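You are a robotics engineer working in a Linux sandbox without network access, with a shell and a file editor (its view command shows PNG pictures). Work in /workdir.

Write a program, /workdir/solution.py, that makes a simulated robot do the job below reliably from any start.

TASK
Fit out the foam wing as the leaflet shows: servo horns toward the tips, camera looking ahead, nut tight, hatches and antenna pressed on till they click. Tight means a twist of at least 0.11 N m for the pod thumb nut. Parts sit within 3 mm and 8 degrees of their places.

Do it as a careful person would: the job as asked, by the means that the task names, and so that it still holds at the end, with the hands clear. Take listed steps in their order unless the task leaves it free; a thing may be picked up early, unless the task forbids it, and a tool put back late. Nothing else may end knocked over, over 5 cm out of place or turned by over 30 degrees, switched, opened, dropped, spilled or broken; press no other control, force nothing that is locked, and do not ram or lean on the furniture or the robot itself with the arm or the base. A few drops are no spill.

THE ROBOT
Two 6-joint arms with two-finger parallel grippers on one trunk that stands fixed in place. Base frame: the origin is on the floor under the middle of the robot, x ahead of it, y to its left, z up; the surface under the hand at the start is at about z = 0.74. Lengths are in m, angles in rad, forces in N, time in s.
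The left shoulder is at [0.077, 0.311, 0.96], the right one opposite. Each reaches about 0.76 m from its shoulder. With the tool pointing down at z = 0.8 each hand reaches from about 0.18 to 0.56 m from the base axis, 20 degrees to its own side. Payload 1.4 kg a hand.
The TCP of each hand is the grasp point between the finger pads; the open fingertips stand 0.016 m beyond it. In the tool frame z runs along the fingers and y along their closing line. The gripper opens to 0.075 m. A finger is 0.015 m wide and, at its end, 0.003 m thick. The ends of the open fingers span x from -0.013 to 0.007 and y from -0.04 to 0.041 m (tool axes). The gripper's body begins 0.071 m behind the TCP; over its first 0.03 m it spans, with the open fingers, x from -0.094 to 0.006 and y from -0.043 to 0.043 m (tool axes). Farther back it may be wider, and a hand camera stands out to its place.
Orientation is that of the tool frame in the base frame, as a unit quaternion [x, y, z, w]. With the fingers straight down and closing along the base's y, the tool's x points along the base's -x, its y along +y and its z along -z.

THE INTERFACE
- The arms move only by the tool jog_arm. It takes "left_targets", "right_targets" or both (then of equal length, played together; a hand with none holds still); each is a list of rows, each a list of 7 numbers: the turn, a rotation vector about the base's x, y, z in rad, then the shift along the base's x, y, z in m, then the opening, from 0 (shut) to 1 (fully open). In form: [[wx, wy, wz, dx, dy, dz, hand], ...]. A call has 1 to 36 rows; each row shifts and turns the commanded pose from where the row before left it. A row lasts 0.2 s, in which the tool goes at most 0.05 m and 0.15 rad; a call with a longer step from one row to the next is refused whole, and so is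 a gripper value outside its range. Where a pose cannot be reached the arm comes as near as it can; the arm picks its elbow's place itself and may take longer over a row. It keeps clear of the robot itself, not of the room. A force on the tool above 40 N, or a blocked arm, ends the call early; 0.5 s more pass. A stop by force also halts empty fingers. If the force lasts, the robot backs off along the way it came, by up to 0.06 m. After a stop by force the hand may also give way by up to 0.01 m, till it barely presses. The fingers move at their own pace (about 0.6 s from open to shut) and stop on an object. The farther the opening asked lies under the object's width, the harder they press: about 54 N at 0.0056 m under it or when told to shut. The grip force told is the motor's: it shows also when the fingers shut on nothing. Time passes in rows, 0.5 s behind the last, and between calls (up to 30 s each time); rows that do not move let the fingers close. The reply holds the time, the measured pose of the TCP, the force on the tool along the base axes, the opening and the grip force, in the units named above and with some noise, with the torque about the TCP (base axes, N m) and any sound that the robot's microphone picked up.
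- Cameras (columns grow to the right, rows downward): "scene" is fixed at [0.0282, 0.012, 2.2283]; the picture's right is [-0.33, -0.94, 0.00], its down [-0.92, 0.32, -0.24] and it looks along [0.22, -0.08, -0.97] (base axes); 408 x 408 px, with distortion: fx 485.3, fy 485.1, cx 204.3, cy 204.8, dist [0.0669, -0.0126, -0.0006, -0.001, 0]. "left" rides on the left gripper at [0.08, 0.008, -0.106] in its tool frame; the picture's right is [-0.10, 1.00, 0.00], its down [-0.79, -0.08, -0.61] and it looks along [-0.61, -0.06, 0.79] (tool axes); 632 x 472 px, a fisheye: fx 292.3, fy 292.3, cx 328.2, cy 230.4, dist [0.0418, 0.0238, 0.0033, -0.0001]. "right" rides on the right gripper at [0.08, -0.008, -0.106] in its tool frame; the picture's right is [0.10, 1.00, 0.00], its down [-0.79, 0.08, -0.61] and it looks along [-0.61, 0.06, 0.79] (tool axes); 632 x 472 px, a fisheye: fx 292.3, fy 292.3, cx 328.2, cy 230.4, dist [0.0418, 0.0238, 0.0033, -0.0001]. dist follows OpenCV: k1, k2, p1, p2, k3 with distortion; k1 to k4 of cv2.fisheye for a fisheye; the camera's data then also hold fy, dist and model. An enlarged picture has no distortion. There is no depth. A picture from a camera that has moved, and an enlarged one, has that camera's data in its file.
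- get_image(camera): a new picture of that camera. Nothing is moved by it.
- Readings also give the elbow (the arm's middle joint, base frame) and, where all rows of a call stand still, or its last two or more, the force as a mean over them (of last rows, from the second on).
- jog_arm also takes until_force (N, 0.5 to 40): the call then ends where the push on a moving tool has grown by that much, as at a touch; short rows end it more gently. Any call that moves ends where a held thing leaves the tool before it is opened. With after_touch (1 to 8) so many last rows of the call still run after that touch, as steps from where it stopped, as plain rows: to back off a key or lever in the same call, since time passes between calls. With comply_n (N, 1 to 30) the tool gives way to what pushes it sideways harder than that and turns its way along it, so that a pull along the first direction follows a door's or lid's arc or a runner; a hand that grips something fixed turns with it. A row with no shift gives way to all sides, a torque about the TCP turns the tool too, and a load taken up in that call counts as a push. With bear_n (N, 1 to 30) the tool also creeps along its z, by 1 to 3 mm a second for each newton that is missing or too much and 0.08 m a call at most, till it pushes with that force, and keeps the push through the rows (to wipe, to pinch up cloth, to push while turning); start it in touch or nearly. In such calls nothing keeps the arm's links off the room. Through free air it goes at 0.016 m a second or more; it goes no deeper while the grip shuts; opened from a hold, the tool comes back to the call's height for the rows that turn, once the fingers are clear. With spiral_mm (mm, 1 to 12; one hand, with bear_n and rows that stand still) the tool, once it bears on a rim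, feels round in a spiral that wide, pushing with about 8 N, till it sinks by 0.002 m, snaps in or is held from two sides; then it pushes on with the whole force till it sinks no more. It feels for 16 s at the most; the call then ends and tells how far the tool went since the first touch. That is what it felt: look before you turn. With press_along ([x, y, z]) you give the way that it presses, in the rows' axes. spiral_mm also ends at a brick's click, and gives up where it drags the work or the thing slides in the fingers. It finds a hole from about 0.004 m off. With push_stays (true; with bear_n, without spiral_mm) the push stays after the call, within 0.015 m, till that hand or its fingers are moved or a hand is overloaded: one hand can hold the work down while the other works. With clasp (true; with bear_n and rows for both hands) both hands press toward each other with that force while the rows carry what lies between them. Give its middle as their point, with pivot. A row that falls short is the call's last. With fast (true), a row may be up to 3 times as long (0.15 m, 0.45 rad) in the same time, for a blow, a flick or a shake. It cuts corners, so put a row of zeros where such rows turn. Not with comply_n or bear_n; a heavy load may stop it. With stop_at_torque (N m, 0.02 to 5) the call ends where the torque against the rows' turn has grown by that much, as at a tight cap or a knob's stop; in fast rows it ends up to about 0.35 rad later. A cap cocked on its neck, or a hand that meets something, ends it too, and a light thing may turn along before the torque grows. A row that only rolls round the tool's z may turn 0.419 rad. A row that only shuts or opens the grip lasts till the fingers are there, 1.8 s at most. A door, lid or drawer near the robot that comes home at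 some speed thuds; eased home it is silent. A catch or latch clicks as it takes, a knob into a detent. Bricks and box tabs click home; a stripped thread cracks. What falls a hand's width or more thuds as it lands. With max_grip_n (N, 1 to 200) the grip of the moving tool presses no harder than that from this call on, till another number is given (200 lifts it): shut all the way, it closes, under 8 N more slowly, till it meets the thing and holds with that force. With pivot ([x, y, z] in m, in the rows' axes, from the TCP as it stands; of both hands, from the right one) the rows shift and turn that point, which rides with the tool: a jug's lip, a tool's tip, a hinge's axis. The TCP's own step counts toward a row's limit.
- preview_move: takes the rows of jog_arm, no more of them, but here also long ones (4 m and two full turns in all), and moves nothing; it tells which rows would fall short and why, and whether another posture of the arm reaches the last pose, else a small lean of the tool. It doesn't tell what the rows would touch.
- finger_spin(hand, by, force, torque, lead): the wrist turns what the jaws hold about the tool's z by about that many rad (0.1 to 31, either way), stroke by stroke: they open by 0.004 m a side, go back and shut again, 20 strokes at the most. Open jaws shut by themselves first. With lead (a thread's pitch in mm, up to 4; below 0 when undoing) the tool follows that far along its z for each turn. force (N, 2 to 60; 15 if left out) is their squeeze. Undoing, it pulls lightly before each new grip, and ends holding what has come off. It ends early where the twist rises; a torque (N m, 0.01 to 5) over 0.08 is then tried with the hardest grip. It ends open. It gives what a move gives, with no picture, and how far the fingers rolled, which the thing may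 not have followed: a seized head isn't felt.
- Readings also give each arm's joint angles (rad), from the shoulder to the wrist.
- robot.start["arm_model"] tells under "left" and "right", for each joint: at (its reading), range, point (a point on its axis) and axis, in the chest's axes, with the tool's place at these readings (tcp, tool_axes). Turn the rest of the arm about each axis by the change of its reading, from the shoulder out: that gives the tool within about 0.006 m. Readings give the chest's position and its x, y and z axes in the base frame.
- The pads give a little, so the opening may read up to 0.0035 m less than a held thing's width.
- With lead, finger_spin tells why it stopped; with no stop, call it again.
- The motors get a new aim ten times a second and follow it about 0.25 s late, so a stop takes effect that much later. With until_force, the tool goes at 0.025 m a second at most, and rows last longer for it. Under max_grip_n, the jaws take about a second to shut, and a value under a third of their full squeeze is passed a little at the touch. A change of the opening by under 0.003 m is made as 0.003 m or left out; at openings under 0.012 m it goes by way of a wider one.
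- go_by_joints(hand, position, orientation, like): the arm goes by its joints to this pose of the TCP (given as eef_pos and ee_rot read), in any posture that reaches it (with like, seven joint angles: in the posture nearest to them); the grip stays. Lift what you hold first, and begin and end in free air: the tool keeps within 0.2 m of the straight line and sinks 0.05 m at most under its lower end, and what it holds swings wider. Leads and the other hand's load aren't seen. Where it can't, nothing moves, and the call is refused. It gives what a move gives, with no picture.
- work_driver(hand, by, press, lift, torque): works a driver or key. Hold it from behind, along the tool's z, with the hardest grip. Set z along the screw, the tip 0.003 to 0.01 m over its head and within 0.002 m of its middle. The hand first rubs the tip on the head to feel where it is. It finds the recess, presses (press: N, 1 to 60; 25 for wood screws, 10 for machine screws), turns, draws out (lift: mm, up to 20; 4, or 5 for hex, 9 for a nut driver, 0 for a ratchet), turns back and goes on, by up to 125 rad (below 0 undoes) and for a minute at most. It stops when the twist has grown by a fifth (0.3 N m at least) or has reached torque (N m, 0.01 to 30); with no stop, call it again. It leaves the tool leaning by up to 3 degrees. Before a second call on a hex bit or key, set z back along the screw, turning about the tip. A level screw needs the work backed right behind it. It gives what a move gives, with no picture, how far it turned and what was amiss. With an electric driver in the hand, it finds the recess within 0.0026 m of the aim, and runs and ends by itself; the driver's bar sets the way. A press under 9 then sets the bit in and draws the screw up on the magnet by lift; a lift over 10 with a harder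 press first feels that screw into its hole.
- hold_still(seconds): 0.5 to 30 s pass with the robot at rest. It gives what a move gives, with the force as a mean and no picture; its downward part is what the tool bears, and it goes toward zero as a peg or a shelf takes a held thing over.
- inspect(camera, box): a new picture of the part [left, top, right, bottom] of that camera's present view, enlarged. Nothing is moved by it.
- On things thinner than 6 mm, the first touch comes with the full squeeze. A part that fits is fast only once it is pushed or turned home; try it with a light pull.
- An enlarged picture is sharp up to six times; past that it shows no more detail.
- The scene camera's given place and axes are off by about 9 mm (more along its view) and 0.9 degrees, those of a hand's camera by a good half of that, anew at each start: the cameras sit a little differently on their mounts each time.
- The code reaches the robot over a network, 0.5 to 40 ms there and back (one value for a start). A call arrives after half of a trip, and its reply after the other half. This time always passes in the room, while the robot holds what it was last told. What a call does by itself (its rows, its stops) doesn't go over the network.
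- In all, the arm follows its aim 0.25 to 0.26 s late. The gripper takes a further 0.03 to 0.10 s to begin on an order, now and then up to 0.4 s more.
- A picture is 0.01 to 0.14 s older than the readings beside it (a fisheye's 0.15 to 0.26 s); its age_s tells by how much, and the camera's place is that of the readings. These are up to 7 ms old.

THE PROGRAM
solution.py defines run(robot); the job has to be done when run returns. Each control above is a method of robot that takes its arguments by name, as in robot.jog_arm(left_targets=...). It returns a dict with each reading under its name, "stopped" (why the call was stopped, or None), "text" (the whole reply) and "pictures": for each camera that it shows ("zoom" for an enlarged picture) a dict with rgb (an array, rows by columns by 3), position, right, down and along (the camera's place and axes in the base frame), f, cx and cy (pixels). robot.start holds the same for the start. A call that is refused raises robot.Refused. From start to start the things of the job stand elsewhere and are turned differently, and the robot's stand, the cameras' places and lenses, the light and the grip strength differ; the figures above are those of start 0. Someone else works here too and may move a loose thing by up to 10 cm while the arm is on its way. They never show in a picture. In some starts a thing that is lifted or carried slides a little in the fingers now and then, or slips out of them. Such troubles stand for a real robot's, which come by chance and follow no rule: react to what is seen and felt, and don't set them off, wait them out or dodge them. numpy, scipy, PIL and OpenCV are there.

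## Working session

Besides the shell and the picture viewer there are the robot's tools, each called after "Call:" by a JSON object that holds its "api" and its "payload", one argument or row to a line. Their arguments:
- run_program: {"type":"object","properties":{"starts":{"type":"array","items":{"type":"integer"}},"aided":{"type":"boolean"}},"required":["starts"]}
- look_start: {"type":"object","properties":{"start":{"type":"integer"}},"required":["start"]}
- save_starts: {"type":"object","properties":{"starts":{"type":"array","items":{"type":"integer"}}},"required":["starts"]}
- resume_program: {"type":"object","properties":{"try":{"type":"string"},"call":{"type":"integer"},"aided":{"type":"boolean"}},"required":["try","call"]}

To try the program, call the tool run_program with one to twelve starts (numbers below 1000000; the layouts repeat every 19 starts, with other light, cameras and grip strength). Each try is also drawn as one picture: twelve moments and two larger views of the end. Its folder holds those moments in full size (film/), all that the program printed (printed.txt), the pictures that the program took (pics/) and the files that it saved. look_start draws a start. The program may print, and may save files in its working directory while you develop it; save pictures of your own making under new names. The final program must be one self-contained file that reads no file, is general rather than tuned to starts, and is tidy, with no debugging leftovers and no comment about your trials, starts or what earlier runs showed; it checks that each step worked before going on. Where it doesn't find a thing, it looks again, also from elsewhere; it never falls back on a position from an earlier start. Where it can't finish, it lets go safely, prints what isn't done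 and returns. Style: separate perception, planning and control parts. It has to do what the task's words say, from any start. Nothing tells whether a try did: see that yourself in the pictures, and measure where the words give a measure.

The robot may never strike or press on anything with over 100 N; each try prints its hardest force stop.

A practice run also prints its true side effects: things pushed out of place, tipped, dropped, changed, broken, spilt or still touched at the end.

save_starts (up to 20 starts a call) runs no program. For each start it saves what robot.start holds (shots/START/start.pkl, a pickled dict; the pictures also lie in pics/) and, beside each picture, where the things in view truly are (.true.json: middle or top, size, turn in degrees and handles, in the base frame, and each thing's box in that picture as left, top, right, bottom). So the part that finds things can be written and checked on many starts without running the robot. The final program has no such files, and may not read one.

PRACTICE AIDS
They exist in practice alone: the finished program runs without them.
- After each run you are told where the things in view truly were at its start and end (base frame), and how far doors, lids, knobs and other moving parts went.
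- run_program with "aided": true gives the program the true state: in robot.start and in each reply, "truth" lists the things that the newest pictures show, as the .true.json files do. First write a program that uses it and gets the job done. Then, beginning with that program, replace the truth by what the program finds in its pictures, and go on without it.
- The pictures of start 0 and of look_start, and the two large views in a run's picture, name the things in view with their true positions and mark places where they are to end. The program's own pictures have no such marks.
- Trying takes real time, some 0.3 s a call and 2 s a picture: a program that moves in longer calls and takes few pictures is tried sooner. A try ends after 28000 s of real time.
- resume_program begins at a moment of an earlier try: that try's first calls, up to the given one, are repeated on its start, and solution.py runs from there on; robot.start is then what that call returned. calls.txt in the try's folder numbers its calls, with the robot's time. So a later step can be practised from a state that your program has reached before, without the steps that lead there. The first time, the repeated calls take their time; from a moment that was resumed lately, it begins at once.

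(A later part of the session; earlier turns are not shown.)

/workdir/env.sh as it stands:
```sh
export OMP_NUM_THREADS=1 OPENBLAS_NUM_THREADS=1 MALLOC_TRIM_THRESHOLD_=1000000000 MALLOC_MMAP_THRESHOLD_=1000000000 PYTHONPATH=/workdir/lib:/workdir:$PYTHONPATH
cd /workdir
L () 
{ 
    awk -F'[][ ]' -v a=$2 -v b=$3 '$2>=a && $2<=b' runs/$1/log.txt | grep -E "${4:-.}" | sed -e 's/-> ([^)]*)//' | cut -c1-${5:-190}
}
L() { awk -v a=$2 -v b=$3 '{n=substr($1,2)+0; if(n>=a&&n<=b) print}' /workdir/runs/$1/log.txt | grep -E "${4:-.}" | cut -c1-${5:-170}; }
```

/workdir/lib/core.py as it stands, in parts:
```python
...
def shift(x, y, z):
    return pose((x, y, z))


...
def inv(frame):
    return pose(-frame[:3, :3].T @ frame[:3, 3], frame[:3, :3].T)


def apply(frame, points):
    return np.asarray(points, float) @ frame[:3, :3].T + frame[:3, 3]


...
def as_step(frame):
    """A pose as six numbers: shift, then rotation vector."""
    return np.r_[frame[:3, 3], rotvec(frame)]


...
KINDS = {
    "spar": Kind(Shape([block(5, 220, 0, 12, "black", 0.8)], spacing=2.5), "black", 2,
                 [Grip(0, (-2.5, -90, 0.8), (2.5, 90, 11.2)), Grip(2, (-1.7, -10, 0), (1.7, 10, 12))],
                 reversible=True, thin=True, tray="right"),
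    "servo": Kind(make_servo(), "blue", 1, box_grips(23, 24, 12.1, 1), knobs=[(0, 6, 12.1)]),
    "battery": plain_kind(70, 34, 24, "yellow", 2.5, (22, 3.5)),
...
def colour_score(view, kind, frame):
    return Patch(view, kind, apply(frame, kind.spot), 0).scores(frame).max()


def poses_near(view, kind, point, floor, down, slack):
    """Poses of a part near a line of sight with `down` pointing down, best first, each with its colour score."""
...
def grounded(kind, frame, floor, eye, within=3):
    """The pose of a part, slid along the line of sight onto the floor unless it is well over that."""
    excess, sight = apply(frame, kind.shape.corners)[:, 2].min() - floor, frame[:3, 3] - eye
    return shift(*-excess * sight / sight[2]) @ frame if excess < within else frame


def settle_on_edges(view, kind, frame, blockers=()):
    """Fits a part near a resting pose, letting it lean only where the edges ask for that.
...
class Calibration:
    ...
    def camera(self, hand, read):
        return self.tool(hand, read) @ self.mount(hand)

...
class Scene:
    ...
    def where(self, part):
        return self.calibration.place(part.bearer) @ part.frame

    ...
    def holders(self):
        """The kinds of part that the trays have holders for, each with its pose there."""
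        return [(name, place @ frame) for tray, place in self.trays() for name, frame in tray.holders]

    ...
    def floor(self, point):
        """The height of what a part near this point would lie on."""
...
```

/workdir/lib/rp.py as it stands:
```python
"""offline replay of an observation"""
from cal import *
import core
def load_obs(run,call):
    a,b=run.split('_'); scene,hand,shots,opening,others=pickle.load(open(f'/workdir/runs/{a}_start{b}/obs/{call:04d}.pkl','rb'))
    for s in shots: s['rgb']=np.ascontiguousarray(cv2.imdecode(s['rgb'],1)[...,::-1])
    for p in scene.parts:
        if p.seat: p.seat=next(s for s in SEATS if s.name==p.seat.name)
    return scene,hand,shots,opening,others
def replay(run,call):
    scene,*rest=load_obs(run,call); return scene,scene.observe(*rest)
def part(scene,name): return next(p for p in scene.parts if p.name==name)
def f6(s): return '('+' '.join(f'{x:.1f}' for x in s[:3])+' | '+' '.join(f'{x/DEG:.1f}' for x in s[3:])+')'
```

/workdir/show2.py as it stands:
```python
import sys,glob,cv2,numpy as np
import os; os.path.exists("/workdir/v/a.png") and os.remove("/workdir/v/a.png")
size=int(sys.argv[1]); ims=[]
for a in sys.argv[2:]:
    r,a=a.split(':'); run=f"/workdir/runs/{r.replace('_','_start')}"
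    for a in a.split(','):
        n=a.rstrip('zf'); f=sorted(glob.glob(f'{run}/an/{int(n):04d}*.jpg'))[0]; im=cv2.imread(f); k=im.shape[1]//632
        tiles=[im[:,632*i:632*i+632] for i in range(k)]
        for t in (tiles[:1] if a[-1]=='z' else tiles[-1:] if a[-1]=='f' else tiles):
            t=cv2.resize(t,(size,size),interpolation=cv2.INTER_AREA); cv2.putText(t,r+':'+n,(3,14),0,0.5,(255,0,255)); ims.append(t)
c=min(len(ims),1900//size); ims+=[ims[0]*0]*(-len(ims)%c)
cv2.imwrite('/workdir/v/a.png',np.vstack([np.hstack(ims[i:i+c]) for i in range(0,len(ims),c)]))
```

```bash
cd /workdir; source env.sh; python3 show2.py 470 033_105:37z,76z 033_108:19z,51z 033_102:38z,41z 033_111:83z,91z; L 033_start111 66 98 . 130 | cut -c1-130
```

```text
[66 104s] R 3r (-1.0 0.1 45.0) -> (366.7 -98.3 826.9) F (0.7 -0.1 -0.2) w29.9    
[67 107s] R 11r (-5.4 5.0 2.2) -> (360.0 -92.9 830.5) F (0.6 0.9 -0.7) w75.0    
[69 107s] look R wing (-2.1 1.7 0.0 | 0.0 0.2 0.3)
[70 110s] R 4r (11.5 -133.8 -20.4) -> (378.0 -229.7 809.6) F (-0.5 0.7 -0.4) w0.0    
[72 110s] look R wing (1.0 -0.4 0.6 | 0.1 -0.2 -0.2)
[73 113s] R 5r (-3.3 0.7 -20.1) -> (375.7 -230.2 791.4) F (0.4 1.3 0.7) w0.0    
[74 114s] R 2r (-0.2 1.0 -6.4) -> (375.8 -229.6 787.5) F (-0.2 -0.5 1.1) w0.0    
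[75 115s] R 2r (-0.3 0.5 -6.5) -> (375.9 -229.9 786.1) F (0.0 -0.2 2.3) w0.0    
[76 117s] R 6r (-0.1 17.5 0.0) -> (374.9 -219.0 785.8) F (-0.7 -3.0 7.0) w0.0    
[77 118s] R 3r (0.2 0.0 45.0) -> (374.4 -212.9 820.6) F (0.7 0.2 -0.4) w0.0    
[78 120s] R 3r (-8.3 114.1 6.4) -> (359.3 -92.8 830.0) F (0.8 0.9 0.2) w75.0    
[80 120s] look R wing (-0.9 0.3 -0.8 | -0.1 0.2 0.2)
[81 122s] R 4r (11.6 -133.0 -19.0) -> (375.8 -229.8 810.3) F (0.2 -0.2 -0.7) w0.0    
[83 122s] look R wing (0.8 -0.7 0.8 | 0.1 -0.2 -0.2)
[84 125s] R 5r (-0.9 1.1 -21.0) -> (377.1 -229.3 789.7) F (-0.4 -0.1 2.1) w0.0    
[85 126s] R 1r (-1.6 0.6 -4.7) -> (377.1 -229.5 787.4) F (1.7 0.0 2.7) w0.0    
[86 127s] R 2r (-1.6 0.8 -6.3) -> (376.8 -229.4 786.0) F (0.7 0.2 3.6) w0.0    
[87 128s] R 6r (-0.1 17.5 0.0) -> (375.5 -218.7 786.4) F (-0.4 -2.2 6.2) w0.0    
[88 130s] R 3r (0.2 0.0 44.9) -> (372.9 -212.6 819.5) F (0.7 -0.6 -0.3) w0.0    
[89 131s] R 3r (-6.8 114.0 7.6) -> (360.4 -92.6 834.5) F (0.3 -0.1 0.7) w75.0    
[91 131s] look R wing (-1.0 0.8 -0.8 | -0.1 0.2 0.2)
[92 133s] R 4r (10.6 -133.4 -23.6) -> (377.3 -231.3 805.7) F (-1.3 -0.3 0.0) w0.0    
[94 133s] look R wing (0.8 -1.3 0.4 | 0.1 -0.2 -0.2)
[95 136s] R 4r (-2.2 3.2 -16.0) -> (377.5 -227.4 791.4) F (-0.5 -0.3 0.3) w0.0    
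[96 137s] R 2r (-1.8 -0.9 -6.3) -> (374.5 -228.2 784.1) F (-0.2 1.2 0.2) w0.0    
[97 138s] R 1r (1.2 -0.3 -3.1) -> (374.9 -227.9 780.9) F (1.3 0.4 0.2) w0.0    
[98 140s] R 6r (-0.1 17.5 0.0) -> (374.9 -211.0 781.3) F (0.6 0.3 -0.1) w0.0    
```

View /workdir/v/a.png

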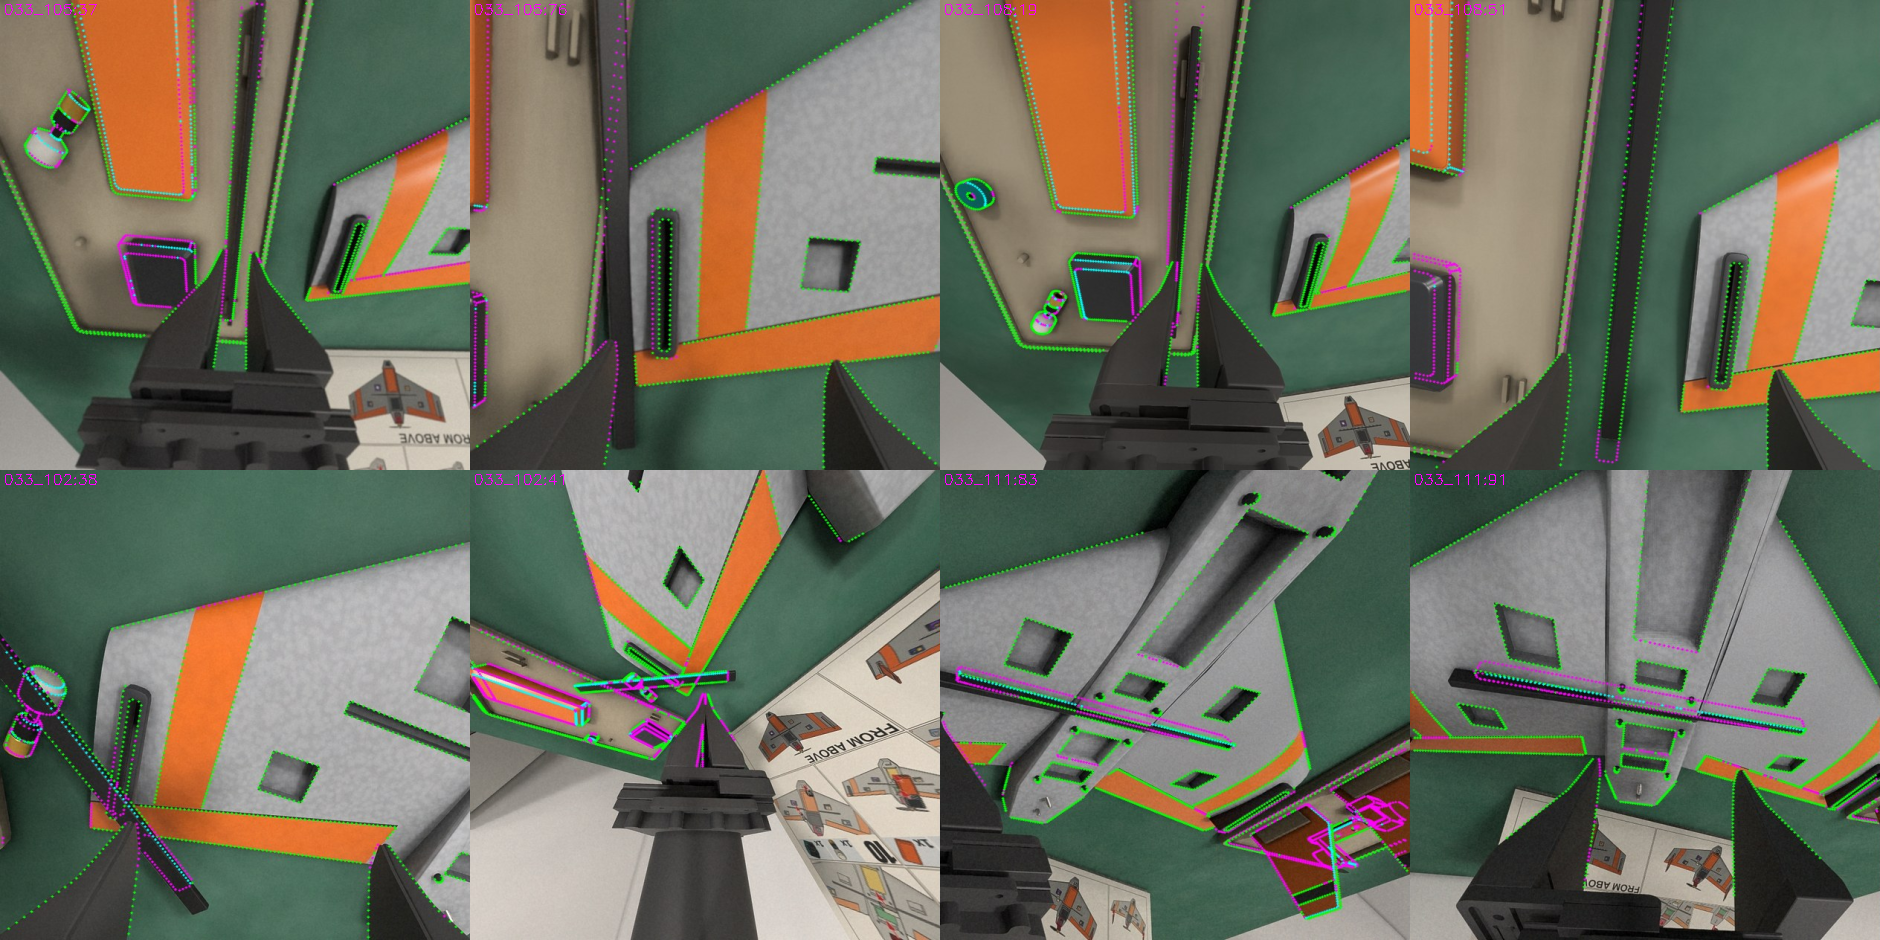

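```bash
cd /workdir; source env.sh; cat > t24.py <<'E'
from rp import *
k=KINDS['spar']
for run,c in (('033_105',37),('033_108',19),('033_102',27),('033_111',23),('033_108',51),('033_105',76),('033_102',38)):
    sc,v=replay(run,c); p=part(sc,'spar'); b=sc.where(p) if p.lies else shift(*p.lost_at); point=apply(b,k.spot); out=[]
    if not p.lies: continue
    s,f=settle_on_edges(v,k,grounded(k,b,sc.floor(point),v.camera[:3,3])); print(run,c,'prior %.2f score was %.2f'%(s,p.score),f6(as_step(inv(b)@f)),'holder',[f6(as_step(inv(h)@f)) for n,h in sc.holders() if n=='spar'])
    for down in k.rests:
        for col,fr in poses_near(v,k,point,sc.floor(point),down,16)[:2]:
            s,f=settle_on_edges(v,k,fr)
            out.append('%s col %.2f score %.2f colfit %.2f at %s'%(down.round(0),col,s,colour_score(v,k,f),f6(as_step(inv(b)@f))))
    print('   '+'\n   '.join(out))
E
python3 t24.py
```

```text
033_105 37 prior 0.51 score was 0.80 (0.0 -0.0 -0.2 | 0.0 -0.0 0.1) holder ['(0.2 -0.1 -0.7 | 0.0 -0.0 0.0)']
   [-0. -0. -1.] col 0.83 score 0.47 colfit 0.86 at (-0.1 2.6 -1.0 | 0.0 0.0 0.0)
   [-0. -0. -1.] col 0.17 score 0.05 colfit 0.18 at (19.0 -11.9 0.6 | -0.0 0.0 -79.9)
   [ 1. -0.  0.] col 0.88 score 0.69 colfit 0.89 at (-9.2 -0.9 -0.1 | -0.0 90.0 0.0)
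   [ 1. -0.  0.] col 0.73 score 0.67 colfit 0.89 at (2.7 -2.5 2.2 | -127.2 0.1 127.2)
033_108 19 prior 0.51 score was 0.93 (-0.4 0.2 0.2 | 0.0 0.0 0.0) holder ['(0.2 0.1 -0.4 | -0.0 -0.0 0.0)']
   [-0. -0. -1.] col 0.61 score 0.60 colfit 0.65 at (-2.2 -11.2 46.1 | 18.8 -0.1 -0.9)
   [-0. -0. -1.] col 0.17 score 0.05 colfit 0.17 at (3.9 -14.9 0.5 | -0.0 0.0 -79.4)
   [ 1. -0.  0.] col 0.73 score 0.63 colfit 0.78 at (-9.3 8.8 -15.9 | 3.5 90.0 3.7)
   [ 1. -0.  0.] col 0.72 score 0.66 colfit 0.79 at (2.7 -0.6 -15.3 | 127.2 0.1 -127.2)
033_102 27 prior 0.64 score was 0.90 (0.4 -0.5 0.5 | 0.0 -0.0 0.1) holder ['(0.5 -1.0 -0.8 | 0.0 -0.0 0.1)']
   [-0. -0. -1.] col 0.69 score 0.26 colfit 0.58 at (-4.1 -20.1 1.8 | 0.0 0.0 -2.7)
   [-0. -0. -1.] col 0.10 score 0.02 colfit 0.09 at (-16.7 -23.3 1.6 | 0.0 0.0 -29.0)
   [ 1. -0.  0.] col 0.94 score 0.68 colfit 0.93 at (-9.1 1.3 5.5 | -0.1 90.0 0.1)
   [ 1. -0.  0.] col 0.77 score 0.67 colfit 0.93 at (2.8 2.0 5.7 | 127.2 0.2 -127.2)
033_111 23 prior 0.67 score was 0.92 (0.1 0.7 0.9 | -0.0 -0.0 0.0) holder ['(0.3 0.2 -0.3 | -0.0 -0.0 0.0)']
   [-0. -0. -1.] col 0.77 score 0.66 colfit 0.77 at (0.1 -0.6 0.5 | 0.0 -0.0 0.0)
   [-0. -0. -1.] col 0.12 score 0.01 colfit 0.07 at (-10.6 -17.2 1.9 | -0.0 -0.0 -86.4)
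   [ 1. -0.  0.] col 0.86 score 0.66 colfit 0.87 at (2.9 -0.7 1.3 | -127.3 0.0 127.3)
   [ 1. -0.  0.] col 0.73 score 0.65 colfit 0.87 at (-9.1 -0.6 1.3 | 0.0 90.0 -0.0)
```

```bash
cd /workdir; source env.sh; cat src/i_plan.py
```

```text
# ======================================================================================
# Planning: grasps, ways to bring a part to its seat, routes and viewpoints
# ======================================================================================

RAISES = np.array([0, 4, 9, 16, 26, 40.0])      # heights over a grasp at which the hand must be free
LEAST_ROOM = 1.2
GRAZING = -1.5          # the room left where fingertips may touch what a part lies on
CRUISE_ROOM = 25.0
LEAST_MARGIN = 0.07
TIP_DOWN = DOWNWARD @ shift(0, 0, -TIP)         # an upright tool with its fingertips at the origin
DOWN = (-Z,)            # the directions of a view from above
NUT_OPENING, SOCKET_OPENING = 26, 28
ROLL_STEP = 5 * DEG
CORNER_DEPTH = 4.0      # how much deeper than its middle a part's lowest corner goes into a pocket


@dataclass
class Grasps:
    """Poses of the tool in a part's frame that share their orientation, each with a cost."""
    tools: np.ndarray
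    costs: np.ndarray
    width: float


def grasps_toward(kind, grip, closing, approach):
    """Grasps of a pair of faces from one direction, at several places and depths."""
    rotation = np.array([np.cross(closing, approach), closing, approach]).T
    size = np.array(grip.high, float) - grip.low
    narrow = np.sort(np.delete(size, grip.axis))[0]
    spans = [[low + length / 2] if axis == grip.axis else np.arange(low + 0.25, low + length, 0.5)
             for axis, (low, length) in enumerate(zip(grip.low, size))]
    face = np.stack(np.meshgrid(*spans), -1).reshape(-1, 3) @ rotation
    sections, spare = np.array(FINGER_SECTIONS)[::-1].T, max(np.ptp(face[:, 0]) - 11, 0) / 2
    tools, costs = [], []
    for aside in np.linspace(-spare, spare, 2 * min(math.ceil(spare / 4), 3) + 1) + face[:, 0].mean():
        x = face[:, 0] - aside - 1
        first = face[np.abs(x + 1) < 4, 2].min()
        for bite in (3, 4.5, 6, 8, 11, 15):
            z = face[:, 2] - first - bite + TIP
            held = face[(z < TIP) & (z > -5) & (x < 5) & (x > np.interp(z, sections[0], sections[1]))]
            depth = min(len(held) / 4 / min(narrow, 12), bite)
            if depth > 2.4:
                lever = rotation @ held.mean(0) - kind.centre
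                tools.append(pose(rotation @ (aside + 1, face[0, 1], first + bite - TIP), rotation))
                costs.append(0.6 * (5 / depth) ** 2 + 0.5 * np.linalg.norm(lever) / kind.shape.extent + lever[:2] @ lever[:2] / 15 ** 2)
    free = kind.shape.clearance(carried(np.array(tools), hand_spheres(size[grip.axis] + 1)[:, :3]).reshape(-1, 3))
    free = (free.reshape(len(tools), -1) - hand_spheres(0)[:, 3]).min(1) > 0
    order = [number for number in np.argsort(costs) if free[number]]
    return Grasps(np.array(tools)[order], np.array(costs)[order], size[grip.axis]) if order else None


@functools.lru_cache(maxsize=None)
def grasp_families(name):
    """All grasps of a kind of part, less those that only repeat another one by its symmetry."""
    kind, families = KINDS[name], []
    for grip, sign, angle in itertools.product(kind.grips, (1, -1), np.arange(24) * 15 * DEG):
        closing = sign * np.eye(3)[grip.axis]
        approach = turn(closing, angle)[:3, :3] @ np.roll(closing, 1)
        repeats = any(np.allclose((symmetry @ family.tools[0])[:3, 1:3].T, (closing, approach), atol=0.01)
                      for symmetry in kind.symmetries[1:] for family in families)
        if not repeats and (family := grasps_toward(kind, grip, closing, approach)):
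            families.append(family)
    return families


def raised(tools, heights, way=Z):
    """The poses moved along a direction by each of the heights; this adds an axis to the stack."""
    result = np.repeat(tools[..., None, :, :], len(heights), -3)
    result[..., :3, 3] += np.outer(heights, way)
    return result


def way_out(tool):
    """The steepest direction in which open fingers slide off a part."""
    return unit(Z - tool[2, 1] * tool[:3, 1])


def tipped(kind, frame, tool):
    """The move that tips a part onto an edge, from which it falls back, so that its tool leans less."""
    corners, centre, way = apply(frame, kind.shape.corners), apply(frame, kind.centre), unit(tool[:3, 2] * (1, 1, 0))
    floor = corners[:, 2].min()
    base = ((corners[corners[:, 2] < floor + 1.5] - centre) @ way).max()
    angle = np.clip(math.atan2(base, centre[2] - floor) - 12 * DEG, 0, 30 * DEG)
    move = shift(*centre) @ turn(np.cross(Z, way), angle) @ shift(*-centre)
    return shift(0, 0, floor - apply(move, corners)[:, 2].min()) @ move


@dataclass
class Hold:
    """How a hand takes or leaves a part at one place."""
    hand: str
    frame: np.ndarray       # the part's pose
    symmetry: np.ndarray    # the turn of the part that the grasp refers to
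    grasp: np.ndarray
    width: float
    opening: float
    offset: np.ndarray      # takes the part from its pose to where it is let go
    least_room: float

    @property
    def tool(self):
        return self.offset @ self.frame @ self.symmetry @ self.grasp

    @property
    def short(self):
        """How far over its seat the part is let go."""
        return self.offset[2, 3]


@dataclass
class Carry:
    """One way of a part: to a seat, or else to a stop on the table."""
    cost: float = np.inf
    take: Hold = None
    leave: Hold = None
    seat: Seat = None


class Site:
    """Rates the grasps with which a hand can take or leave a part in a given pose."""

    def __init__(self, planner, hand, kind, families, frame, obstacles, taking, seat=None, least_room=LEAST_ROOM):
        self.planner, self.calibration, self.hand, self.kind, self.families = planner, planner.calibration, hand, kind, families
        self.frame, self.obstacles, self.taking, self.seat, self.least_room = frame, obstacles, taking, seat, least_room
        self.symmetries, self.rated = kind.symmetries if kind else [np.eye(4)], {}
        frames = frame @ np.array(self.symmetries)
        self.bounds = self.reach_cost(frames[:, None] @ np.array([family.tools[0] for family in families]), 0.1)
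        self.bound = self.bounds.min(0)

    def reach_cost(self, tools, leniency=0.0):
        margin = self.calibration.margin(self.hand, raised(tools, RAISES[[0, -1]])).min(-1) + leniency
        tilt, skew_grip = np.arccos(np.clip(-tools[..., 2, 2], -1, 1)), np.abs(tools[..., 2, 1])
        cost = 0.8 * (tilt / (45 * DEG)) ** 2 + 40 * np.maximum(0.3 - margin, 0) ** 2 + 2 * skew_grip
        fits = (margin > (LEAST_MARGIN if self.taking or self.least_room > 0 else -0.03)) & (skew_grip < 0.6) & (tilt < 80 * DEG)
        if self.seat:
            lean = -np.sign(tools[..., 2, 0]) * tilt / DEG
            fits &= (lean > self.seat.leans[0]) & (lean < self.seat.leans[1])
        return np.where(fits, cost, np.inf)

    def options(self, width, tool):
        """The (opening, offset of letting go, cost) to choose from."""
        if self.taking:
            return [(max(width + 2 * slack, 12), np.eye(4), 0) for slack in (4.5, 2.8)]
        if self.seat:
            heights = np.linspace(0, self.seat.caught, 1 + math.ceil(self.seat.caught / 1.8))
            heights = np.r_[heights, self.seat.caught + np.array([1.5, 3])] if self.least_room < 0 else heights
            offsets = [(shift(0, 0, height), 0.5 * share + share ** 4) for height, share in zip(heights, heights / self.seat.caught)]
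        elif self.kind.topples and self.frame[2, 2] > 0.9:
            offsets = [(np.eye(4), 0)]
        else:
            offsets = [(np.eye(4), 0), (shift(0, 0, 5), 1.7)]
            offsets += [(shift(0, 0, 2) @ tipped(self.kind, self.frame, tool), 1.5)] if tool[2, 2] > -0.8 else []
        return [(max(width + 4, 12), *entry) for entry in offsets]

    def rate(self, number):
        """For each grasp of a family its cost here and the hold that has this cost."""
        if number not in self.rated:
            family = self.families[number]
            costs, holds = np.full(len(family.tools), np.inf), [None] * len(family.tools)
            for index in np.argsort(self.bounds[:, number])[:8]:
                if self.bounds[index, number] + 0.3 >= costs.min():
                    break
                symmetry = self.symmetries[index]
                for opening, offset, extra in self.options(family.width, self.frame @ symmetry @ family.tools[0]):
                    tools = offset @ self.frame @ symmetry @ family.tools
                    cost = self.reach_cost(tools) + extra + self.planner.misgivings(self.hand, tools)
                    cost[cost < costs] += self.room_cost(tools[cost < costs], opening, family.width)
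                    for better in np.flatnonzero(cost < costs):
                        costs[better] = cost[better]
                        holds[better] = Hold(self.hand, self.frame, symmetry, family.tools[better], family.width, opening, offset,
                                             self.least_room)
            self.rated[number] = costs, holds
        return self.rated[number]

    def room_cost(self, tools, opening, width):
        if not len(tools):
            return 0
        kinematics = self.calibration.kinematics[self.hand]
        room = self.obstacles.room_for_arm(kinematics, tools, opening, 4)
        if (free := room > self.least_room).any():
            sweep = raised(tools[free], RAISES[1:], way_out(tools[0]))
            room[free] = np.minimum(room[free], self.obstacles.room_for_arm(kinematics, sweep, opening, 4).min(-1))
        room = np.minimum(room, (opening - width) / 2) if self.taking else room
        return np.where(room > self.least_room, (4 - room) ** 2 / 7, np.inf)

    def least(self, number):
        return (self.rate(number)[0] + self.families[number].costs).min()

    def least_with(self, extras, limit):
        """The least cost here, if it is under a limit, with an extra cost for each family."""
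        best = np.inf
        for number in np.argsort(self.bound + extras):
            if self.bound[number] + extras[number] < min(best, limit):
                best = min(best, self.least(number) + extras[number])
        return best


def best_carry(source, target, limit=np.inf):
    """The cheapest carry from one site to another that costs less than `limit`."""
    best = Carry(limit)
    bounds = source.bound + target.bound + [family.costs[0] for family in source.families]
    for number in np.argsort(bounds):
        if bounds[number] >= best.cost:
            break
        if source.least(number) + target.bound[number] < best.cost:
            (take_costs, takes), (leave_costs, leaves) = source.rate(number), target.rate(number)
            costs = take_costs + leave_costs + source.families[number].costs
            if costs.min() < best.cost:
                best = Carry(costs.min(), takes[costs.argmin()], leaves[costs.argmin()], target.seat)
    return best if best.take else Carry()


def cheapest(carries):
    return min(carries, key=lambda carry: carry.cost, default=Carry())


def leaned(foot, wing, step):
    """The move that turns about a point and shifts by a step given in the wing's axes."""
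    frame = pose(foot, wing[:3, :3])
    return frame @ from_step(step) @ inv(frame)


def slot_axes(seat):
    """The directions along and across a slot."""
    return np.eye(2) if seat.kind == "fin" else np.eye(2)[::-1]


def way_in(seat, corner):
    """The lean of a part, and the offsets from its seat, with which it comes to the seat's mouth.  It
    dips into a pocket with one corner, and into a slot with one end."""
    body = KINDS[seat.kind].shape.solids[0]
    if seat.fit == "pocket":
        dip = np.minimum((CORNER_DEPTH / 2 - corner * np.array(seat.rise) / 2) / (body.high[:2] - 1), 15 * DEG)
        aside, heights = -2 * corner, (9, 4, 1.7 - 0.65 * body.radius)
    elif seat.fit == "slot":
        along = slot_axes(seat)[0]
        dip, aside, heights = along * (7 if seat.kind == "fin" else 3) * DEG, -4 * corner * along, (12, 6)
    else:
        dip, aside, heights = np.zeros(2), np.zeros(2), (9, 4, 1.5)
    return np.r_[-corner[1] * dip[1], corner[0] * dip[0], 0], [np.r_[aside, seat.rim + height] for height in heights]


class Planner:
    """Chooses hands, grasps, stops and routes for the scene as it is known."""
    DETOUR = 2.5        # what setting a part down on the way costs

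    def __init__(self, scene):
        self.scene, self.calibration = scene, scene.calibration
        self.shunned = []       # the holds that have not worked

    def misgivings(self, hand, tools):
        """What some poses cost for being at the place of one that has not worked, and the more if they are like it."""
        costs = np.zeros(len(tools))
        for hold in self.shunned:
            near = np.linalg.norm(tools[:, :3, 3] - hold.tool[:3, 3], axis=1) < 30
            alike = np.einsum("nij,ij->n", tools[:, :3, :3], hold.tool[:3, :3]) > 1 + 2 * math.cos(20 * DEG)
            costs += (hold.hand == hand) * near * (0.8 + 1.5 * alike)
        return costs

    def obstacles(self, *left_out):
        return Obstacles(self.scene.furniture() + self.scene.lying(*left_out))

    def sites(self, part, frame, obstacles, taking, seat=None, least_room=LEAST_ROOM):
        return [Site(self, hand, part.kind, grasp_families(part.name), frame, obstacles, taking, seat, least_room) for hand in HANDS]

    def plan(self, part, seat):
        """The first carry of the cheapest way to bring a lying part to its seat."""
        obstacles = self.obstacles(part)
        sources = self.sites(part, self.scene.where(part), obstacles, True)
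        targets = self.sites(part, self.scene.wing @ seat.frame, obstacles, False, seat)
        best = cheapest(map(best_carry, sources, targets))
        if best.cost > 2 * self.DETOUR:
            best = cheapest([best, self.by_way_of_stop(part, seat, sources, targets, best.cost - self.DETOUR)])
        if not best.take:
            sources = self.sites(part, self.scene.where(part), obstacles, True, least_room=GRAZING)
            best = self.by_way_of_stop(part, seat, sources, targets, np.inf)
        return best

    def still_fits(self, part, hold):
        """A planned hold, moved to where the part has now been seen; None if the fingers have no room there."""
        frame = self.scene.where(part)
        frame = frame @ nearest_symmetry(part.kind, frame, hold.frame)
        moved = replace(hold, frame=frame)
        sweep = raised(moved.tool, RAISES, way_out(moved.tool))
        room = self.obstacles(part).room_for_arm(self.calibration.kinematics[hold.hand], sweep, hold.opening, 4).min()
        distance, angle = gap(frame, hold.frame)
        reached = self.calibration.margin(hold.hand, moved.tool) > LEAST_MARGIN / 2
        return moved if distance < 15 and angle < 12 * DEG and reached and room > hold.least_room - 0.8 else None

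    def leaving(self, part, width, frame, obstacles, seat=None):
        """The (cost, hold) with which a part, as it is now held, can be left in a pose."""
        family = Grasps(inv(part.frame)[None], np.zeros(1), width)
< truncated lines 293-352 >
...ts = apply(frame, np.array(list(itertools.product(range(-105, 106, 15), range(-45, 46, 15), [TRAY_FLOOR]))))
            reach = np.min([np.linalg.norm(spots - base, axis=1) for base in bases], 0)
            areas.append((spots[np.argsort(np.abs(reach - 420) + 0.5 * np.abs(spots[:, 1] - frame[1, 3]))], 3 if part.kind.topples else 1))
        radius = min(np.linalg.norm((part.kind.shape.corners - part.kind.spot)[:, :2], axis=1).max(), 30) + 12
        rings, chosen = np.vstack([circle(0, 0, 5.5, share * radius, 16) for share in (0.3, 0.65, 1)]), []
        for spots, count in areas:
            limit = len(chosen) + count
            for spot in spots[obstacles.room(spots[:, None] + rings, 0, 5) > 4.9]:
                if len(chosen) < limit and all(np.linalg.norm(spot - other) > 55 for other in chosen):
                    chosen.append(spot)
        return chosen

    def by_way_of_stop(self, part, seat, sources, targets, limit):
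        """A carry to a stop from which further carries lead to the seat.  A fin, which does not stand
        by itself, can stop in the other fin's socket."""
        obstacles = self.obstacles(part)
        stops = [(frame, extra + 3 * (part.name == "fin"), None) for frame, extra in self.table_stops(part, obstacles, 6)]
        stops += [(self.scene.wing @ other.frame, 0, other) for other in self.free_sockets() if part.name == "fin" and other is not seat]
        least = [[np.array([site.least(number) if bound < 6 else np.inf for number, bound in enumerate(site.bound)])
                  for site in ends] for ends in (sources, targets)]
        sites = [self.sites(part, frame, obstacles, False, socket) for frame, _, socket in stops]
        if not sites:
            return Carry()
        reach, extras = np.array([[site.bound for site in pair] for pair in sites]), np.array([stop[1] for stop in stops])
        into, onward = ((reach + ends).min((1, 2)) for ends in least)
        further = np.full(len(stops), np.inf)       # the least cost from a stop by way of more stops
        for _ in range(2):
            via = (reach + (extras + np.minimum(onward, further))[:, None, None]).min(0) + 2 * self.DETOUR
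            further = (reach + via + [family.costs[0] for family in sources[0].families]).min((1, 2))
        bounds, best = into + extras + np.minimum(onward, further), Carry(limit)
        for number in np.argsort(bounds)[:60]:
            if bounds[number] + 0.4 >= best.cost:
                break
            first = cheapest(map(best_carry, sources, sites[number]))
            if first.take:
                again, limit = self.sites(part, stops[number][0], obstacles, True), best.cost - first.cost
                rest = cheapest(best_carry(*ends, limit) for ends in zip(again, targets)).cost
                if further[number] < onward[number]:
                    rest = min(rest, *(site.least_with(costs, limit) for site, costs in zip(again, via)))
                first.cost += extras[number] + rest
                best = cheapest([best, first])
        return Carry(best.cost + self.DETOUR, best.take, best.leave, best.seat) if best.take else Carry()

    def pose_costs(self, hand, tools, opening, lift, others=()):
        """The costs of some poses of a tool that is to be free from `lift` over them."""
        kinematics = self.calibration.kinematics[hand]
        margin = self.calibration.margin(hand, raised(tools, RAISES[[0, -1]])).min(-1)
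        room = self.obstacles().room_for_arm(kinematics, shift(0, 0, lift) @ tools, opening, 7)
        distance = Obstacles(others).room_for_arm(kinematics, shift(0, 0, 30) @ tools, opening, 40)
        costs = 40 * np.maximum(0.3 - margin, 0) ** 2 + (7 - room) / 3 + (40 - distance) / 15
        return np.where((margin > LEAST_MARGIN) & (room > 2) & (distance > 12), costs, np.inf)

    def pointing(self, hand, point, turns):
        """Poses of a tool, for a list of (lean, roll) in degrees, whose shut fingertips lie on a point."""
        place = shift(*point) @ self.facing(hand, point)
        return np.array([place @ turn(Y, -lean * DEG) @ turn(Z, roll * DEG) @ TIP_DOWN for lean, roll in turns])

    def touch(self, point):
        """A hand and a pose of its tool, as upright as can be, whose shut fingertips lie on a point."""
        turns, choices = list(itertools.product((0, 10, 20, 30, 45), range(-90, 91, 30))), []
        costs = np.array([(tilt / 15) ** 2 + abs(roll) / 150 for tilt, roll in turns])
        for hand in HANDS:
            tools = self.pointing(hand, point, turns)
            choices += zip(costs + self.pose_costs(hand, tools, 0, 9), tools, itertools.repeat(hand))
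        cost, tool, hand = min(choices, key=lambda choice: choice[0])
        return (hand, tool) if cost < np.inf else (None, None)

    def nudge(self, part):
        """A hand, a pose of its tool with shut fingertips on a part that cannot be taken where it lies,
        and the shift by which it draws the part to a better place; or None."""
        frame, obstacles = self.scene.where(part), self.obstacles(part)
        skin, shifts = apply(frame, part.kind.shape.skin), []
        for angle, length in itertools.product(np.arange(12) * 30 * DEG, (20, 50, 90, 140)):
            way = length * np.array([math.cos(angle), math.sin(angle), 0])
            rooms = obstacles.room(skin + 3 * Z + np.linspace(0, 1, 8)[:, None, None] * way, 0, 2)
            if rooms[1:].min() >= min(rooms[0], 1):
                sites = self.sites(part, shift(*way) @ frame, obstacles, True)
                shifts.append((min(site.least_with(np.zeros(len(site.families)), 6) for site in sites) + length / 150, way))
        tops = skin[:, :2] * 0.7 + 0.3 * apply(frame, part.kind.centre)[:2]
        depths = [part.kind.shape.entries(apply(inv(frame), (*top, TABLE + 150)), -frame[2:3, :3]).min() for top in tops]
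        tops = np.c_[tops, TABLE + 150 - np.array(depths)][np.isfinite(depths)]
        turns, best = list(itertools.product(range(0, 61, 10), range(-105, 106, 15))), (np.inf, None)
        for cost, way in sorted(shifts, key=lambda pair: pair[0])[:4]:
            point = tops[(tops @ (unit(way) - Z)).argmax()]
            for hand in HANDS:
                tools = self.pointing(hand, point, turns)
                costs = sum(self.pose_costs(hand, shift(*share * way) @ tools, 0, 7) for share in (0, 0.5, 1))
                costs += np.array([tilt / 30 for tilt, _ in turns]) + 3 * cost
                best = min(best, (costs.min(), (hand, tools[costs.argmin()], way)), key=lambda pair: pair[0])
        return best[1]

    def facing(self, hand, point):
        """The turn that takes x to the direction from an arm's base to a point."""
        return turn(Z, math.atan2(*(point - self.calibration.kinematics[hand].base)[1::-1]))

    def rolls(self, hand, tool, way, opening, others):
        """The poses of a tool rolled round the stud, as far as it can go one way; 1 is the way that tightens."""
        axis, kinematics = self.scene.wing @ shift(STUD_X, 0, 0), self.calibration.kinematics[hand]
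        tools = np.array([axis @ turn(Z, -way * angle) @ inv(axis) @ tool for angle in np.arange(45) * ROLL_STEP])
        obstacles = self.obstacles(*[part for part in self.scene.parts if part.name == "nut"])
        room = obstacles.room_for_arm(kinematics, shift(0, 0, 4) @ tools, opening, 4)
        distance = Obstacles(others).room_for_arm(kinematics, shift(0, 0, 15) @ tools, opening, 12)
        free = (self.calibration.margin(hand, tools) > 0.16) & (room > 2) & (distance >= min(distance[0] - 1, 10))
        return tools[:max(np.argmin(np.r_[free, False]), 1)]

    def stroke(self, hand, height, others=()):
        """The poses through which a hand turns the nut, which stands at a height over its seat, in one go."""
        point = apply(self.scene.wing @ NUT_SEAT.frame, (0, 0, max(height, 0.8) + 4.5))
        tools = self.pointing(hand, point, [(15, 0), (24, 0), (33, 0)])
        strokes = [np.array([*self.rolls(hand, tool, -1, 20, others)[:0:-1], *self.rolls(hand, tool, 1, 20, others)]) for tool in tools]
        return max(strokes, key=lambda stroke: min(len(stroke), 30))

    def steadying(self, hand, others):
        """A pose in which a hand holds the wing by a fin's socket, as clear of some shapes as can be; or None."""
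        ways = list(itertools.product((54, 79, 104), range(-45, 46, 15), (0, np.pi)))
        tools = [self.scene.wing @ shift(x, SIDE[hand] * 202, 16) @ turn(Y, lean * DEG) @ turn(Z, flip) @ TIP_DOWN for x, lean, flip in ways]
        costs = self.pose_costs(hand, np.array(tools), SOCKET_OPENING, 2, others)
        costs += [(lean / 45) ** 2 + abs(x - 79) / 50 for x, lean, _ in ways]
        return tools[costs.argmin()] if costs.min() < np.inf else None

    def wing_goal(self):
        """Where the wing is to be slid so that all its seats are in reach; None if they are."""
        wing, base = self.scene.wing, self.calibration.kinematics["right"].base
        farthest = np.clip(base[0] + math.sqrt(max(490 ** 2 - (wing[1, 3] - base[1]) ** 2, 0)) - STUD_X, 345, 400)
        if 312 < wing[0, 3] < farthest and abs(heading(wing)) < 14 * DEG:
            return None
        middle = np.mean([frame[1, 3] for _, frame in self.scene.trays()]) if len(self.scene.trays()) == 2 else wing[1, 3]
        return shift(np.clip(wing[0, 3], 332, max(farthest - 25, 332)), np.clip(wing[1, 3], middle - 12, middle + 12), TABLE)

    def tray_goal(self, name):
        """Where a tray is to be slid so that its parts are clear of the robot's shelf; None if they are."""
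        frame = self.calibration.place(name)
        middles = [apply(part.frame, part.kind.centre) for part in self.scene.parts if part.bearer == name]
        nearest = min((apply(frame, middle)[0] for middle in middles if np.all(np.abs(middle[:2]) < TRAY.high[:2])), default=np.inf)
        return frame @ shift(38, 0, 0) if nearest < 208 else None

    def sliding(self, name, goal):
        """How a hand takes the wing by its fuselage, or a tray by its rim, and slides it to a pose."""
        start = self.calibration.place(name)
        if name == "wing":
            places = [shift(x, 0, 13) for x in ((-93, 88) if goal[0, 3] < start[0, 3] else (88, -93))]
            costs, width, leans = (0, 2.0), FUSELAGE_WIDTH, range(-45, 46, 15)
        else:
            places = [shift(x, y, TRAY_FLOOR + 1.4) for x in range(-120, 121, 30) for y in (-91.5, 91.5)]
            costs, width, leans = [abs(place[0, 3] - 60) / 150 for place in places], 3.0, [0]
        families = [Grasps((place @ turn(Y, lean * DEG) @ turn(Z, flip) @ TIP_DOWN)[None], np.array([cost]), width)
                    for place, cost in zip(places, costs) for lean in leans for flip in (0, np.pi)]
        before = self.obstacles()
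        with self.calibration.supposing(name, goal):
            after = self.obstacles()
        return cheapest(best_carry(*[Site(self, hand, None, families, frame, obstacles, True)
                                     for frame, obstacles in ((start, before), (goal, after))]) for hand in HANDS).take

    def route(self, hand, start, goal, opening, others):
        """Poses that lead a hand and its load from start to goal clear of everything, or None."""
        kinematics, part = self.calibration.kinematics[hand], self.scene.load(hand)
        obstacles, load = self.obstacles().plus(others), part and (part.kind.shape, part.frame)
        ends = kinematics.angles(np.array([start, goal]))
        choices = [ends[:0]]
        for level in (TABLE + 110, TABLE + 160, TABLE + 220):
            lifted = np.array([shift(0, 0, max(level - end[2, 3], 0)) @ end for end in (start, goal)])
            choices.append(np.clip(kinematics.angles(lifted), *(kinematics.limits + (0.08, -0.08)).T))
        hub = kinematics.angles(shift(*kinematics.base + (340, 0, 0)) @ DOWNWARD)
        hubs = np.where([True, False, False, False, False, True], ends, hub)
        choices += [np.array([choices[2][0], *hubs, choices[2][1]]), hubs]
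        best = (-np.inf, None)
        for vias in choices:
            corners = np.vstack([ends[0], vias, ends[1]])
            angles = np.vstack([corners[:1]] + [np.linspace(a, b, math.ceil(np.abs(b - a).max() / 0.05) + 1)[1:]
                                                for a, b in zip(corners, corners[1:])])
            tools = kinematics.tool(angles)
            room = obstacles.room_for_arm(kinematics, tools, opening, CRUISE_ROOM, load)
            along = np.r_[0, np.cumsum(np.linalg.norm(np.diff(tools[:, :3, 3], axis=0), axis=1))]
            needed = np.minimum(min(room[0], 0.6 * room[0]) + 0.15 * along, 0.6 * room[-1] + 0.15 * (along[-1] - along))
            spare = (room - np.minimum(needed, CRUISE_ROOM - 1)).min()
            if spare >= 0:
                return np.array([*tools[1:-1], goal])
            if room.min() >= min(room[0], room[-1], 6) and spare > best[0]:
                best = spare, np.array([*tools[1:-1], goal])
        return best[1]

    def viewpoint(self, hand, target, distance, others, used=(), ways=DOWN):
        """A pose from which the hand's camera sees a point, about along one of the given directions and
        unlike the views used so far."""
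        kinematics, mount = self.calibration.kinematics[hand], self.calibration.mounts[hand]
        bearing = math.atan2(*(target - kinematics.base)[1::-1])
        tools, costs = [], []
        for swing, pitch, slant in itertools.product(np.arange(-125, 126, 25), (-80, -60, -40, -20, 0, 15), (20, 40)):
            rotation = (turn(Z, bearing + swing * DEG) @ turn(Y, pitch * DEG) @ DOWNWARD)[:3, :3]
            sight = rotation @ (-math.sin(slant * DEG), 0, math.cos(slant * DEG))
            tools.append(pose(target - distance * sight - rotation @ mount[:3, 3], rotation))
            alike = max((math.exp(-(np.linalg.norm(sight - other) / 0.45) ** 2) for other in used), default=0)
            costs.append(4 * (1 - max(sight @ way for way in ways)) + abs(swing) / 250 + abs(pitch) / 100 + 3 * alike)
        tools, part = np.array(tools), self.scene.load(hand)
        room = self.obstacles().plus(others).room_for_arm(kinematics, tools, FULL_OPENING, CRUISE_ROOM,
                                                          part and (part.kind.shape, part.frame))
        costs = np.where((self.calibration.margin(hand, tools) > 0.1) & (room >= CRUISE_ROOM), costs, np.inf)
        return (costs.min(), tools[costs.argmin()]) if np.isfinite(costs.min()) else (np.inf, None)

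    def hemmed_in(self, hand, tool, opening):
        part = self.scene.load(hand)
        load = part and (part.kind.shape, part.frame)
        return self.obstacles().room_for_arm(self.calibration.kinematics[hand], tool, opening, 12, load) < 12

    def parking(self, hand):
        """Where a hand waits, out of the other's way."""
        return shift(*self.calibration.kinematics[hand].base) @ turn(Z, SIDE[hand] * 45 * DEG) @ shift(290, 0, 0) @ DOWNWARD
```

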